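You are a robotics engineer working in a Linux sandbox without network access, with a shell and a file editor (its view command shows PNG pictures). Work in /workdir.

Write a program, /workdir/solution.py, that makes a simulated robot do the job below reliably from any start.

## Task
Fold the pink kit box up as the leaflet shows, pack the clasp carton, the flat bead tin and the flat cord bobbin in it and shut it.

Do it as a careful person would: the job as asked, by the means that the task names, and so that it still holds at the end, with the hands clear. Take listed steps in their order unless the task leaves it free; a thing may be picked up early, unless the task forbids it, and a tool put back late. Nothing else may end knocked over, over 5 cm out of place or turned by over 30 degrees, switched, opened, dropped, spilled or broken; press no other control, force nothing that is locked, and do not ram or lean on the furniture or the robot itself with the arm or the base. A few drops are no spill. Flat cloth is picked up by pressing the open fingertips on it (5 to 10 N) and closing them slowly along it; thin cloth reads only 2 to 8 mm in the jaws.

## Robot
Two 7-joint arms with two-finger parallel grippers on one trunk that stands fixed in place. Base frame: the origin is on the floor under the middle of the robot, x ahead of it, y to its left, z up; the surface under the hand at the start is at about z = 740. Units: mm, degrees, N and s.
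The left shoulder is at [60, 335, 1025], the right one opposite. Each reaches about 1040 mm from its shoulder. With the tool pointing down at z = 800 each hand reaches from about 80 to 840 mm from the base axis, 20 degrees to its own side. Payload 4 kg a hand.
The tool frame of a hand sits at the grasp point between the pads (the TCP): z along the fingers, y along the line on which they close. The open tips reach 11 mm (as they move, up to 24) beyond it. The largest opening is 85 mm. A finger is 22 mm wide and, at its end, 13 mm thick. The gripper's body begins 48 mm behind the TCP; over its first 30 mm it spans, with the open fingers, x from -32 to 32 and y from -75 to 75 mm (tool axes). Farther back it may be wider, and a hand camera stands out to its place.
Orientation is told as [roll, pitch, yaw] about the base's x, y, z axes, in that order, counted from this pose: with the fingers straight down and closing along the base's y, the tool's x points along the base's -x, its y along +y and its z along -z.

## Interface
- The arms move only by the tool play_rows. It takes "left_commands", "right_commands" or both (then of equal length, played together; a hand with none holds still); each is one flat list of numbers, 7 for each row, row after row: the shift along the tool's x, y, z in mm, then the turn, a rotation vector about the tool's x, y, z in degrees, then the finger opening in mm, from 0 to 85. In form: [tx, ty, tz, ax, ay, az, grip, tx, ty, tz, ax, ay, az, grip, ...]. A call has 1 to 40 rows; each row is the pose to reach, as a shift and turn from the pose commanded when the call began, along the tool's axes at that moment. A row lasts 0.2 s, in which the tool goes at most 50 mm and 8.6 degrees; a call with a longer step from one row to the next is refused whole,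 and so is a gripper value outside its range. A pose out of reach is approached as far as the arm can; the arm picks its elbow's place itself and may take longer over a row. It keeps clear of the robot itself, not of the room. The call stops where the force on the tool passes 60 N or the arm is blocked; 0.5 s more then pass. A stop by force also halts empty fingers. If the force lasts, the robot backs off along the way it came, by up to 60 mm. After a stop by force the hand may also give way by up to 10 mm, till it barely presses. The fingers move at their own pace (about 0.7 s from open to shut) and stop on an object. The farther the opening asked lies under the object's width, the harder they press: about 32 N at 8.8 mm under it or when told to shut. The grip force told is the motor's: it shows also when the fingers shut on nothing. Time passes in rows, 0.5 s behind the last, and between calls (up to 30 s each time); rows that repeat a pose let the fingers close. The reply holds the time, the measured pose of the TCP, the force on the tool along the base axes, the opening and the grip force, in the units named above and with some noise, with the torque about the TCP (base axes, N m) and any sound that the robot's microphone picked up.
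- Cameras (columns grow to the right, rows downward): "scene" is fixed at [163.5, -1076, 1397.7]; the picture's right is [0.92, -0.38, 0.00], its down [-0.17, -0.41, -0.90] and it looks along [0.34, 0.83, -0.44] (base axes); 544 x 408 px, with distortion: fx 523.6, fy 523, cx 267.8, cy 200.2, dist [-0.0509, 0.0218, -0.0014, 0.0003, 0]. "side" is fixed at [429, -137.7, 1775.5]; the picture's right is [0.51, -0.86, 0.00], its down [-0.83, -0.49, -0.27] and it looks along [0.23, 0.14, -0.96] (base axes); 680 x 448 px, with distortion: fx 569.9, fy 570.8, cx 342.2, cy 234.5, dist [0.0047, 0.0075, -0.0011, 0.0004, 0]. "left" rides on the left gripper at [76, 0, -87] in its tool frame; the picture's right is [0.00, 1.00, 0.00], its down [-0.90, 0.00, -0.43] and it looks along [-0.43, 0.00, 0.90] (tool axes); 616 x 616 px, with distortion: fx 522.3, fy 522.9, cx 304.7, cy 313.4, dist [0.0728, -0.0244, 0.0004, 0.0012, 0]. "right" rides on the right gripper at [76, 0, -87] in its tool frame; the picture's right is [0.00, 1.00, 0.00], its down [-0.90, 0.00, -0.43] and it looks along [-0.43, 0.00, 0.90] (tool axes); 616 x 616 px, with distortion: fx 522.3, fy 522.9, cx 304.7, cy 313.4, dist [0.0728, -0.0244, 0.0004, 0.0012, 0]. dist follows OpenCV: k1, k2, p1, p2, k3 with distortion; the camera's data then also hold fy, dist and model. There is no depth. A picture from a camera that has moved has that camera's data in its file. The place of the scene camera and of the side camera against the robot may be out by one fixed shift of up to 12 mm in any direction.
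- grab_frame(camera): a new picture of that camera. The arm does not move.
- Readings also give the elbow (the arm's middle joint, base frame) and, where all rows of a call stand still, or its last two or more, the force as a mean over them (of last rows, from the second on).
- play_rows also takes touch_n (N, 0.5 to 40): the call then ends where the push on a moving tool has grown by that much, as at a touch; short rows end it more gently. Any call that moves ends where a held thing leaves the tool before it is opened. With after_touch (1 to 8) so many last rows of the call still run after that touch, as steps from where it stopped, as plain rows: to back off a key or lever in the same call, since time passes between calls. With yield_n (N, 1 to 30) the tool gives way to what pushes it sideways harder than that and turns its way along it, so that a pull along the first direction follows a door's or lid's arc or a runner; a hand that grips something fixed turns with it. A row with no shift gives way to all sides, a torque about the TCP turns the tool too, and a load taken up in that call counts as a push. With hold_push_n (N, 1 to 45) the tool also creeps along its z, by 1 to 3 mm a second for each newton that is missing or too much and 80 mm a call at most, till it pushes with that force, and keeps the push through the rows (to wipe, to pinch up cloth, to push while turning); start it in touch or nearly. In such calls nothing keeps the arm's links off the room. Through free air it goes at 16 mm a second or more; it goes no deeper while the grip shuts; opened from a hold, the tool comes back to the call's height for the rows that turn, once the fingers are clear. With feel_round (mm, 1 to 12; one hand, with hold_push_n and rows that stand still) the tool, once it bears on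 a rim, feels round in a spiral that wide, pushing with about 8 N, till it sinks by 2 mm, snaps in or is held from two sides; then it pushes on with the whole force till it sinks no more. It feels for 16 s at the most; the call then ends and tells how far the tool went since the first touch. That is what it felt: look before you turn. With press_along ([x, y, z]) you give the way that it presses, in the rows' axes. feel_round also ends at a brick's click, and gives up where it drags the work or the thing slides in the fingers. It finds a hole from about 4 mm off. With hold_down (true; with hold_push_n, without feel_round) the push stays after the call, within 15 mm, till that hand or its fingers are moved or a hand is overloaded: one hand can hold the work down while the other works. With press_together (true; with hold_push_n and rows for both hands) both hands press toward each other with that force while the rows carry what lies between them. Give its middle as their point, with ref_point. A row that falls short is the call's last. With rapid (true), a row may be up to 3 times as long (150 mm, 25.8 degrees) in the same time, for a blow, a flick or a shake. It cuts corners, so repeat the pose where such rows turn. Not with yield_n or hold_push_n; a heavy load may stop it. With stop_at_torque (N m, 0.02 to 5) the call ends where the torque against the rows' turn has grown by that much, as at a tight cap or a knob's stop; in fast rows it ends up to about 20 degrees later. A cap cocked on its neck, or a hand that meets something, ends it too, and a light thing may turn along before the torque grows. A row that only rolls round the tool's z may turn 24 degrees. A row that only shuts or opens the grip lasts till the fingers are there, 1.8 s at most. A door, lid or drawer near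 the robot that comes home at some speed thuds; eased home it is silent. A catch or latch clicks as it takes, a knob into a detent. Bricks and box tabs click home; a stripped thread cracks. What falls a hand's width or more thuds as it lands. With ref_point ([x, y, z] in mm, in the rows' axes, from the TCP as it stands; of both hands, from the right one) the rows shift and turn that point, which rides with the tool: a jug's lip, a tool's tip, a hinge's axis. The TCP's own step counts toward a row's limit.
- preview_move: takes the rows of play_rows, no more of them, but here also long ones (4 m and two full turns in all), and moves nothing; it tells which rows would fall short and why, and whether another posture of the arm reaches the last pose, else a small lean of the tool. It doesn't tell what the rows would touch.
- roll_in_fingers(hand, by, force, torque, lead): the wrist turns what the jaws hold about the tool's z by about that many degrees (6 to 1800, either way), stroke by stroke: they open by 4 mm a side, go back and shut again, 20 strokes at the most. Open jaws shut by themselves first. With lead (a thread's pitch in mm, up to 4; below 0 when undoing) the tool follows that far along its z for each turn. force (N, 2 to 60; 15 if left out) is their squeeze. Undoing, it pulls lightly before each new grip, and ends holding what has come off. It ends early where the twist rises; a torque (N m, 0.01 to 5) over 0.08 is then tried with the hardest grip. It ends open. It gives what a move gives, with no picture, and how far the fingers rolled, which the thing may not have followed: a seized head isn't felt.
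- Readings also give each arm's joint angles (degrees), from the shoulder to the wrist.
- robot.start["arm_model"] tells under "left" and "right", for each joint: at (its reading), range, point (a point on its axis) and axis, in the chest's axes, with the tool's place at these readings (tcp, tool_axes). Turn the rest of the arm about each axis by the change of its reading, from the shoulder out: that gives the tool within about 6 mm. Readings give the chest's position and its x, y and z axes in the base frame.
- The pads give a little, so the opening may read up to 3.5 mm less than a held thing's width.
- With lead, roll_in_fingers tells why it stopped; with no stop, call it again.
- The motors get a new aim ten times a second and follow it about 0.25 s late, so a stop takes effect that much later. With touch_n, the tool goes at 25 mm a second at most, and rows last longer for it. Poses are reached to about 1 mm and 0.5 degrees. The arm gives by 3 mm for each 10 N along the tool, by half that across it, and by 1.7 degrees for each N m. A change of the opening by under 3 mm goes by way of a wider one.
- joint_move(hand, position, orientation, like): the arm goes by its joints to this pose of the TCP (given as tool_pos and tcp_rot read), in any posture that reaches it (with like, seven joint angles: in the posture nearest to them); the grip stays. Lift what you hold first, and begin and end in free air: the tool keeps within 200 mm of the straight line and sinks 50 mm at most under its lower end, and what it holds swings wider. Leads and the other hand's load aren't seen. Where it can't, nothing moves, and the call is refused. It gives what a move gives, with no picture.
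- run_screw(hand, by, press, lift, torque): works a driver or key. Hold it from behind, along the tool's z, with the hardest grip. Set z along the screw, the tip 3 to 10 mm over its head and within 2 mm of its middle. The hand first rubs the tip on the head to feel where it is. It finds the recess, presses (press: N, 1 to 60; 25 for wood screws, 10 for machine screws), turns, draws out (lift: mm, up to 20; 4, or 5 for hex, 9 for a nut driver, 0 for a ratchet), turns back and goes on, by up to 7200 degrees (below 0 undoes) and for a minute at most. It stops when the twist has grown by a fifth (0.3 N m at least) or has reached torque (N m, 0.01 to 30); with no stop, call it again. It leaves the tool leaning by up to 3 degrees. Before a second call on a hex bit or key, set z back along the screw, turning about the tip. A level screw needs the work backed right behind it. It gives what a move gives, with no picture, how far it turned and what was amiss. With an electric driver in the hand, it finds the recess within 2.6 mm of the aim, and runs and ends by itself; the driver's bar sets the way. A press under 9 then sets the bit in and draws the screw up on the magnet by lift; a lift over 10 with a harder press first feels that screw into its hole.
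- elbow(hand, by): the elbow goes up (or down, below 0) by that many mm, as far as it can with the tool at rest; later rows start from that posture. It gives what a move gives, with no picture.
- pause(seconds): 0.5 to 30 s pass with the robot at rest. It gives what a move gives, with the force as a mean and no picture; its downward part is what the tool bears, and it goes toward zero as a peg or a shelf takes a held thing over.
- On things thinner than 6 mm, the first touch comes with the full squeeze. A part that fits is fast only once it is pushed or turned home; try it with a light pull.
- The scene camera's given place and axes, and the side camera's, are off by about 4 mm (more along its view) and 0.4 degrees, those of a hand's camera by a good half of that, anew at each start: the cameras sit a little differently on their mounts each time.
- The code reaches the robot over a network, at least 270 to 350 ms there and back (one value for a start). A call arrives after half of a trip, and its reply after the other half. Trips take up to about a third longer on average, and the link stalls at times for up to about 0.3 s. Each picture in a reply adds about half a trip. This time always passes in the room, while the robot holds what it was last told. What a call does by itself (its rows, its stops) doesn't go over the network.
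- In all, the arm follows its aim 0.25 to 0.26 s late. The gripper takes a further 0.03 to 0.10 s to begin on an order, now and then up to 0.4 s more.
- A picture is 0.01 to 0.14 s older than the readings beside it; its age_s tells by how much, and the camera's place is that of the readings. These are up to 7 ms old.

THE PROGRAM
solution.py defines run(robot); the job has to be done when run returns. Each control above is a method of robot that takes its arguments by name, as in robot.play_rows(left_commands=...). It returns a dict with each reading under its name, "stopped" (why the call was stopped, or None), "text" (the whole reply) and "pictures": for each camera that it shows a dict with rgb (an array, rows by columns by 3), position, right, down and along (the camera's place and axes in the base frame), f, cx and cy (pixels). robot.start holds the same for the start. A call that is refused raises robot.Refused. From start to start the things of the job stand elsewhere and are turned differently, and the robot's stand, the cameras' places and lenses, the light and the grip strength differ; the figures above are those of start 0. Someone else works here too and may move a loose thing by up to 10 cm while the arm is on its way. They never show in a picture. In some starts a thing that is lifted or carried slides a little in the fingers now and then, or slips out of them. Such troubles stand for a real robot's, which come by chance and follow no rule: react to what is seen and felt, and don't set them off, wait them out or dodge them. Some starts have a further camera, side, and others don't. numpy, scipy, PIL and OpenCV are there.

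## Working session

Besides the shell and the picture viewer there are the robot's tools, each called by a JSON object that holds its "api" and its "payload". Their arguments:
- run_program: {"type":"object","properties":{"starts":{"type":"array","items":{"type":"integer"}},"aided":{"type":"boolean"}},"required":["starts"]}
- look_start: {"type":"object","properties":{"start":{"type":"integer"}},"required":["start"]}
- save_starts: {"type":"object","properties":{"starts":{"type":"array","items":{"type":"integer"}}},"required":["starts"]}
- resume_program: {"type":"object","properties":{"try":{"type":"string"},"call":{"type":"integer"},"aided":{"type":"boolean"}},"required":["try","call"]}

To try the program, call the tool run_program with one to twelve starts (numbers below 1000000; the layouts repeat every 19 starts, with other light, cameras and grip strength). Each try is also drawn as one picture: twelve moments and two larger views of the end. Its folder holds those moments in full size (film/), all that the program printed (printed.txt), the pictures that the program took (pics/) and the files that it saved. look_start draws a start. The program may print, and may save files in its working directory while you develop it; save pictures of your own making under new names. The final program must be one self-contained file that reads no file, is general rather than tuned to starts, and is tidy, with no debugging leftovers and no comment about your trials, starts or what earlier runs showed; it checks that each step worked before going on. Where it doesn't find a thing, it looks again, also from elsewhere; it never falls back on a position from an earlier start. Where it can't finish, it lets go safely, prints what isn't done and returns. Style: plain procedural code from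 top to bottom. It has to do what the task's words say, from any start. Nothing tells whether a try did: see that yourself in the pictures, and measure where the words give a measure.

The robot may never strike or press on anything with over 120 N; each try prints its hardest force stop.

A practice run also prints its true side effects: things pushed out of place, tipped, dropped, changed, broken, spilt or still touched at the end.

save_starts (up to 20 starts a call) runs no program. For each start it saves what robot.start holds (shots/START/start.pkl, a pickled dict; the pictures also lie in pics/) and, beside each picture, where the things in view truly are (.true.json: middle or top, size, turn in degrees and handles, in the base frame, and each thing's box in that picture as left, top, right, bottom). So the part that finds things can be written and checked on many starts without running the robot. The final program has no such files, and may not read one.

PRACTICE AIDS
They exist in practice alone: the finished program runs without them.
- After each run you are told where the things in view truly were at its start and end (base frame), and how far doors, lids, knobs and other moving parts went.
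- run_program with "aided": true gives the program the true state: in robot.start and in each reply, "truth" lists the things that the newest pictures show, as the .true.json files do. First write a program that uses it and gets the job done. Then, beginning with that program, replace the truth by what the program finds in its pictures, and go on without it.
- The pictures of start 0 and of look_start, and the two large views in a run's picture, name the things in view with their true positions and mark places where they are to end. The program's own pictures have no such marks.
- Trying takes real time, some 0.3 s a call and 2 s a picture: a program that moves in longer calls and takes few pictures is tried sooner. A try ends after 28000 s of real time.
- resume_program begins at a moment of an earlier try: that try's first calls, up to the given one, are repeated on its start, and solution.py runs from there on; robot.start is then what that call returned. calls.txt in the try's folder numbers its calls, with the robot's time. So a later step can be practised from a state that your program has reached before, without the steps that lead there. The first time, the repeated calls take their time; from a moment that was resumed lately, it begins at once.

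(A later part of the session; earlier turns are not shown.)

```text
truly, at the start (base frame, mm): pink kit box middle [469.0, 133.0, 741.0], turned -99.0 degrees; clasp carton middle [546.0, -122.0, 748.0], turned -20.0 degrees; pink kit box inside top [473.0, 132.0, 743.0], turned -99.0 degrees; flat bead tin middle [685.0, -89.0, 748.0], turned -178.0 degrees; flat cord bobbin middle [691.0, 421.0, 748.0], turned -62.0 degrees; pink kit box left outer wall middle [489.0, 259.0, 741.0], turned to -0.0 degrees (shut 90.0, open 0.0); pink kit box left wall top middle [495.0, 297.0, 741.0], turned to 0.0 degrees (shut 90.0, open 0.0); pink kit box left inner wall middle [501.0, 334.0, 741.0], turned to 0.0 degrees (shut 90.0, open 0.0); pink kit box left front ear middle [401.0, 259.0, 741.0], turned to -0.0 degrees (shut 90.0, open 0.0); pink kit box left back ear middle [573.0, 232.0, 741.0], turned to 0.0 degrees (shut 90.0, open 0.0); pink kit box front wall middle [382.0, 147.0, 741.0], turned to 0.0 degrees (shut 90.0, open 0.0); pink kit box back wall middle [556.0, 119.0, 741.0], turned to -0.0 degrees (shut 90.0, open 0.0); pink kit box left lid wing middle [659.0, 211.0, 741.0], turned to 0.0 degrees (shut 90.0, open 0.0); pink kit box right inner wall middle [436.0, -67.0, 741.0], turned to 0.0 degrees (shut 90.0, open 0.0); pink kit box right wall top middle [442.0, -31.0, 741.0], turned to 0.0 degrees (shut 90.0, open 0.0); pink kit box right front ear middle [365.0, 35.0, 741.0], turned to -0.0 degrees (shut 90.0, open 0.0)
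truly, at the end (base frame, mm): pink kit box middle [471.0, 11.0, 741.0], turned -93.0 degrees; clasp carton middle [520.0, -392.0, 748.0], turned -90.0 degrees; pink kit box inside top [475.0, 11.0, 743.0], turned -93.0 degrees; flat bead tin middle [601.0, -330.0, 748.0], turned -177.0 degrees; flat cord bobbin middle [691.0, 421.0, 748.0], turned -62.0 degrees; pink kit box left wall top middle [480.0, 177.0, 742.0], turned to 0.1 degrees (shut 90.0, open 0.0); pink kit box right wall top middle [461.0, -154.0, 742.0], turned to -0.1 degrees (shut 90.0, open 0.0); pink kit box left inner wall middle [483.0, 214.0, 742.0], turned to 0.0 degrees (shut 90.0, open 0.0); pink kit box right inner wall middle [459.0, -191.0, 742.0], turned to -0.0 degrees (shut 90.0, open 0.0); pink kit box left outer wall middle [478.0, 139.0, 742.0], turned to 0.2 degrees (shut 90.0, open 0.0); pink kit box right outer wall middle [463.0, -116.0, 742.0], turned to 0.1 degrees (shut 90.0, open 0.0); pink kit box left front ear middle [390.0, 130.0, 742.0], turned to 0.0 degrees (shut 90.0, open 0.0); pink kit box right back ear middle [551.0, -107.0, 742.0], turned to 0.3 degrees (shut 90.0, open 0.0); pink kit box left back ear middle [564.0, 120.0, 742.0], turned to 0.0 degrees (shut 90.0, open 0.0); pink kit box right front ear middle [377.0, -97.0, 742.0], turned to 0.3 degrees (shut 90.0, open 0.0); pink kit box right lid wing middle [639.0, -106.0, 742.0], turned to 0.2 degrees (shut 90.0, open 0.0)
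truly, parts that move: pink kit box left outer wall turns from 90 (shut) to 0 (open) degrees: -0 at the start, -0 to 0.4 on the way, 0.2 at the end; pink kit box left wall top turns from 90 (shut) to 0 (open) degrees: 0 at the start, 0 to 0.1 on the way, 0.1 at the end; pink kit box left inner wall turns from 90 (shut) to 0 (open) degrees: 0 at the start, 0 to 0 on the way, 0 at the end; pink kit box left front ear turns from 90 (shut) to 0 (open) degrees: -0 at the start, -0 to -0 on the way, 0 at the end; pink kit box left back ear turns from 90 (shut) to 0 (open) degrees: 0 at the start, 0 to 0 on the way, 0 at the end; pink kit box front wall turns from 90 (shut) to 0 (open) degrees: 0 at the start, 0 to 0.3 on the way, 0.3 at the end; pink kit box back wall turns from 90 (shut) to 0 (open) degrees: -0 at the start, -0 to 0.1 on the way, 0 at the end; pink kit box left lid wing turns from 90 (shut) to 0 (open) degrees: 0 at the start, 0 to 0.4 on the way, 0.4 at the end

start 34: the program ran to its end; ended at 119 s after 61 calls; force stops 0; side effects: none; picture: runs/042_start34/film.png
truly, at the start (base frame, mm): pink kit box middle [546.0, -5.0, 741.0], turned 55.0 degrees; clasp carton middle [707.0, -230.0, 748.0], turned 85.0 degrees; pink kit box inside top [543.0, -3.0, 743.0], turned 55.0 degrees; flat bead tin middle [702.0, -77.0, 748.0], turned -75.0 degrees; flat cord bobbin middle [671.0, 327.0, 748.0], turned 160.0 degrees; pink kit box right lid wing middle [465.0, 184.0, 741.0], turned to 0.0 degrees (shut 90.0, open 0.0); pink kit box right back ear middle [541.0, 138.0, 741.0], turned to 0.0 degrees (shut 90.0, open 0.0); pink kit box right outer wall middle [620.0, 99.0, 741.0], turned to -0.0 degrees (shut 90.0, open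 0.0); pink kit box lid middle [403.0, 96.0, 741.0], turned to -0.0 degrees (shut 90.0, open 0.0); pink kit box right wall top middle [642.0, 130.0, 741.0], turned to 0.0 degrees (shut 90.0, open 0.0); pink kit box back wall middle [473.0, 46.0, 741.0], turned to -0.0 degrees (shut 90.0, open 0.0); pink kit box right inner wall middle [663.0, 160.0, 741.0], turned to 0.0 degrees (shut 90.0, open 0.0); pink kit box tuck flap middle [335.0, 144.0, 741.0], turned to -0.0 degrees (shut 90.0, open 0.0); pink kit box left front ear middle [551.0, -149.0, 741.0], turned to -0.0 degrees (shut 90.0, open 0.0); pink kit box left inner wall middle [428.0, -171.0, 741.0], turned to 0.0 degrees (shut 90.0, open 0.0); pink kit box left wall top middle [450.0, -141.0, 741.0], turned to 0.0 degrees (shut 90.0, open 0.0)
truly, at the end (base frame, mm): pink kit box middle [471.0, -3.0, 742.0], turned 48.0 degrees; clasp carton middle [707.0, -230.0, 748.0], turned 85.0 degrees; pink kit box inside top [468.0, 0.0, 743.0], turned 48.0 degrees; flat bead tin middle [601.0, -330.0, 748.0], turned -75.0 degrees; flat cord bobbin middle [671.0, 327.0, 748.0], turned 160.0 degrees; pink kit box right wall top middle [583.0, 120.0, 742.0], turned to -0.0 degrees (shut 90.0, open 0.0); pink kit box right inner wall middle [608.0, 147.0, 742.0], turned to 0.0 degrees (shut 90.0, open 0.0); pink kit box right outer wall middle [558.0, 92.0, 742.0], turned to 0.2 degrees (shut 90.0, open 0.0); pink kit box right back ear middle [484.0, 140.0, 742.0], turned to 0.2 degrees (shut 90.0, open 0.0); pink kit box right front ear middle [612.0, 22.0, 742.0], turned to 0.0 degrees (shut 90.0, open 0.0); pink kit box back wall middle [406.0, 57.0, 742.0], turned to 0.0 degrees (shut 90.0, open 0.0); pink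 kit box right lid wing middle [414.0, 195.0, 742.0], turned to 0.2 degrees (shut 90.0, open 0.0); pink kit box lid middle [342.0, 115.0, 742.0], turned to -0.0 degrees (shut 90.0, open 0.0); pink kit box front wall middle [536.0, -62.0, 742.0], turned to 0.2 degrees (shut 90.0, open 0.0); pink kit box left back ear middle [330.0, -28.0, 742.0], turned to 0.2 degrees (shut 90.0, open 0.0); pink kit box left lid wing middle [269.0, 36.0, 742.0], turned to 0.0 degrees (shut 90.0, open 0.0)
truly, parts that move: pink kit box right lid wing turns from 90 (shut) to 0 (open) degrees: 0 at the start, 0 to 0.2 on the way, 0.2 at the end; pink kit box right back ear turns from 90 (shut) to 0 (open) degrees: 0 at the start, 0 to 0.2 on the way, 0.2 at the end; pink kit box right outer wall turns from 90 (shut) to 0 (open) degrees: -0 at the start, -0 to 0.4 on the way, 0.2 at the end; pink kit box lid turns from 90 (shut) to 0 (open) degrees: -0 at the start, -0.1 to -0 on the way, -0 at the end; pink kit box right wall top turns from 90 (shut) to 0 (open) degrees: 0 at the start, 0 to 0 on the way, -0 at the end; pink kit box back wall turns from 90 (shut) to 0 (open) degrees: -0 at the start, -0 to -0 on the way, 0 at the end; pink kit box right inner wall turns from 90 (shut) to 0 (open) degrees: 0 at the start, 0 to 0 on the way, 0 at the end; pink kit box tuck flap turns from 90 (shut) to 0 (open) degrees: -0 at the start, -0 to -0 on the way, -0 at the end
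```

```bash
cd /workdir; for k in 21 27 28; do echo == $k; grep -v "    hold" runs/042_start$k/log.txt | cut -c1-170 | grep -v "^blank" | head -${N:-26}; done; grep -E "dragged|turned|hold" runs/042_start34/log.txt | head -8; ls runs/042_start21/pics | head -8; head -c 200 runs/042_start21/looks.jsonl
```

```text
== 21
   J l [ -6  32 -36  53  18 100 157] el [ 276  354 1388] r [-11  36 -54  52  29 103 150] el [ 297 -388 1372]
frame [414.   0. 740.] blank [-30.  -8. -37.]
flat cord bobbin [-296.  104.   84.] [296. 104. 270.  12.  50.]
down #12 t16 | l [295.  103.1   9.8] F[0 1 0] g74.6 |  box [-30  -8   1] -37 t0
grip #13 t18 | l [295.1 104.6   2.8] F[1 0 1] g40.6 |  box [-30  -8   1] -37 t0
carried #14 t20 | l [330.4 131.2   9. ] F[-1  0  0] g40.6 |  box [-30  -8   1] -37 t0
set #15 t22 | l [329.8 131.1   2.2] F[-1 -1  2] g40.6 |  box [-30  -8   1] -37 t0
flat cord bobbin [-306.   23.   91.] (np.int64(330), np.int64(130))
flat bead tin [295.  61. 163.] [295.  61. 270.  12.  50.]
down #21 t32 | r [294.8  59.2  10.8] F[0 0 0] g74.2 |  box [-30  -8   1] -37 t0
grip #22 t34 | r [294.9  61.4   6.6] F[0 1 2] g50.1 |  box [-30  -8   1] -37 t0
carried #23 t37 | r [328.5 130.4  10.9] F[0 0 1] g50.1 |  box [-30  -8   1] -37 t0
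set #24 t38 | r [329.6 130.3   6.8] F[-1  0  1] g50.1 |  box [-30  -8   1] -37 t0
flat bead tin [330. 132. 164.] (np.int64(330), np.int64(130))
clasp carton [303. 227. -29.] [303. 227. 241.   0.  56.]
dragged #35 t58 | l [ 3.5 -2.4  1.7] F[ 4 -1 14] g86.7 |  box [-13   0   1] -37 t0
turned #36 t60 | l [1.5 0.5 1. ] F[ 1  2 12] g87.1 |  box [-13  -3   1] -36 t0
    !! left tool
dragged #46 t77 | l [ 3.  -0.8  1.7] F[ 3 -1 14] g86.3 |  box [-7  0  1] -36 t0
turned #47 t80 | l [0.9 0.4 1.5] F[ 1  1 10] g86.9 |  box [-6 -3  1] -35 t0
    !! left tool
dragged #58 t98 | l [ 1.4 -2.7  1.8] F[ 5 -4 17] g85.9 |  box [-5 -2  1] -35 t0
turned #59 t101 | l [-1.2  0.7  0.8] F[ 1  1 13] g87.4 |  box [-4 -3  1] -34 t0
    !! left tool
    !! right hand out of reach, approached as far as the arm can: row 14 (row 14: joint 4 at its end (1 is at the shoulder); short by 6.0 mm and 7.0 degrees)
ready #70 t118 | l [168.9  -1.  269.1] F[-1  0  0] g85.3 | r [169.7   0.5 269.3] F[0 0 0] g85.4 |  box [0 0 1] 0 t0
== 27
   J l [ -3  31 -30  53  15 100 159] el [ 272  347 1388] r [ -7  33 -40  52  21 100 155] el [ 284 -364 1381]
frame [470.   0. 740.] blank [21. 65. 18.]
flat cord bobbin [-308.  189.  -42.] [308. 189. 270.  12.  50.]
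down #12 t16 | l [308.7 186.7  10.6] F[0 0 0] g74.4 |  box [21 65  1] 18 t0
grip #13 t18 | l [308.9 188.    4.8] F[0 0 0] g48.8 |  box [21 65  1] 18 t0
carried #14 t20 | l [330.  129.7  11.9] F[-1  1  0] g48.8 |  box [21 65  1] 18 t0
set #15 t22 | l [330.5 130.4   4.8] F[0 0 0] g48.8 |  box [21 65  1] 18 t0
flat cord bobbin [-330.  132.  -42.] (np.int64(330), np.int64(130))
flat bead tin [312. 102. 133.] [312. 102. 270.  12.  50.]
down #21 t32 | r [311.8 101.1  11.3] F[0 0 0] g74.2 |  box [21 65  1] 18 t0
grip #22 t34 | r [311.7 102.2   5.6] F[ 0 -1  0] g49.9 |  box [21 65  1] 18 t0
carried #23 t36 | r [330.  130.4  11.1] F[0 0 0] g49.9 |  box [21 65  1] 18 t0
set #24 t38 | r [330.3 130.8   5.6] F[0 1 0] g49.9 |  box [21 65  1] 18 t0
flat bead tin [330. 130. 133.] (np.int64(330), np.int64(130))
clasp carton [261. 354.  37.] [261. 354. 307.  12.  56.]
    !! right hand out of reach, approached as far as the arm can: row 7 (row 7: joint 7 at its end (1 is at the shoulder); short by 26.0 mm and 4.0 degrees)
    !! right hand out of reach, approached as far as the arm can: row 1 (row 1: joint 7 at its end (1 is at the shoulder); short by 37.0 mm and 5.0 degrees)
    !! right hand out of reach, approached as far as the arm can: row 1 (row 1: joint 7 at its end (1 is at the shoulder); short by 32.0 mm and 3.0 degrees)
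down #30 t48 | r [281.2 293.  133.8] F[0 0 0] g80.6 |  box [21 65  1] 18 t0
    !! right hand out of reach, approached as far as the arm can: row 1 (row 1: joint 7 at its end (1 is at the shoulder); short by 30.0 mm and 2.0 degrees)
grip #31 t50 | r [281.  294.9 127.3] F[ 0 -1  0] g71.8 |  box [21 65  1] 18 t0
    !! right hand out of reach, approached as far as the arm can: row 1 (row 1: joint 7 at its end (1 is at the shoulder); short by 26.0 mm and 3.0 degrees)
carried #32 t50 | r [281.4 296.4 119.7] F[ 1  0 -1] g45.4 |  box [21 65  1] 18 t0
set #33 t57 | r [328.5 230.9   2. ] F[0 1 2] g45.4 |  box [21 65  1] 18 t0
clasp carton [261. 354.  37.] (np.int64(330), np.int64(230))
dragged #45 t79 | r [2.6 3.4 0.6] F[ 2  5 15] g88.2 |  box [ 9 12  1] 15 t0
== 28
   J l [ -4  32 -34  52  17 100 158] el [ 275  351 1386] r [-15  42 -72  52  41 107 144] el [ 324 -412 1343]
frame [520.   0. 740.] blank [-52.  65. -20.]
flat cord bobbin [-279.  282.   -4.] [279. 282. 270.  12.  50.]
flat bead tin [271. 112. -77.] [271. 112. 270.  12.  50.]
down #12 t15 | r [270.4 111.7  10.8] F[0 0 0] g74.3 |  box [-52  65   1] -20 t0
grip #13 t18 | r [270.3 112.9   5.2] F[ 1 -1  0] g50.0 |  box [-52  65   1] -20 t0
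carried #14 t20 | r [329.7 130.6  12.1] F[-1 -1  0] g50.0 |  box [-52  65   1] -20 t0
set #15 t22 | r [329.  131.9   5.3] F[ 0 -1  1] g50.0 |  box [-52  65   1] -20 t0
flat bead tin [329. 131. -77.] (np.int64(330), np.int64(130))
clasp carton [266. 281. 107.] [266. 281. 197.   0.  56.]
    !! right hand out of reach, approached as far as the arm can: row 6 (row 6: joint 7 at its end (1 is at the shoulder); short by 14.0 mm and 2.0 degrees)
    !! right hand out of reach, approached as far as the arm can: row 1 (row 1: joint 7 at its end (1 is at the shoulder); short by 20.0 mm and 1.0 degrees)
down #21 t35 | r [266.7 281.8   6.7] F[ 0 -1  0] g62.5 |  box [-52  65   1] -20 t0
grip #22 t38 | r [267.1 281.9   3.1] F[-1  0  1] g37.6 |  box [-52  65   1] -20 t0
    !! right hand out of reach, approached as far as the arm can: row 1 (row 1: joint 7 at its end (1 is at the shoulder); short by 13.0 mm and 0.0 degrees)
carried #23 t40 | r [267.1 281.9   3.1] F[0 0 0] g37.6 |  box [-52  65   1] -20 t0
set #24 t44 | r [298.5 232.7   3.7] F[1 0 4] g37.6 |  box [-52  65   1] -20 t0
clasp carton [409. 146. 109.] (np.int64(400), np.int64(60))
dragged #36 t67 | l [2.8 2.1 1.9] F[ 2  4 12] g86.6 |  box [-18  16   1] -17 t0
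turned #37 t69 | l [1.8 1.1 1. ] F[ 3  3 12] g87.2 |  box [-18  13   1] -15 t0
    !! left tool
dragged #48 t87 | l [3.4 3.4 1.8] F[ 3  3 14] g86.4 |  box [-9  6  1] -14 t0
turned #49 t89 | l [1.3 1.8 1.4] F[ 2  2 12] g86.6 |  box [-7  2  1] -12 t0
dragged #59 t106 | l [4.5 2.  2.1] F[ 4  1 15] g86.1 |  box [-6  2  1] -12 t0
turned #60 t108 | l [1.3 2.9 1.6] F[ 2  3 12] g86.3 |  box [-4  0  1] -11 t0
ready #70 t124 | l [168.4   0.7 268.9] F[-1  0  0] g85.1 | r [168.5  -0.5 270.1] F[0 0 0] g85.2 |  box [0 0 1] 0 t0
    hold [1.1 1.4 6.8]
    hold [ 2.1 -1.3 11.5]
    hold [ 1.7 -2.1 14.5]
dragged #26 t42 | r [0.5 2.6 1.6] F[-1  4 12] g86.7 |  box [ 6 28  1] 142 t0
turned #27 t51 | r [ 0.4 -0.4 -0.8] F[ 2  1 10] g88.0 |  box [ 6 25  1] 141 t0
    hold [1.  1.7 8. ]
    hold [ 1.7 -1.6 12.8]
    hold [-0.  -0.7 14.8]
000_left.json
000_left.png
000_right.json
000_right.png
000_scene.json
000_scene.png
000_side.json
000_side.png
{"tag": "survey", "shots": ["002_left", "003_right"], "truth": {"pink kit box": {"name": "pink kit box", "centre": [406.0, 30.0, 741.0], "size": [186.0, 108.0, 3.0], "yaw": -127.0, "tilt": 0, "foot_to
```

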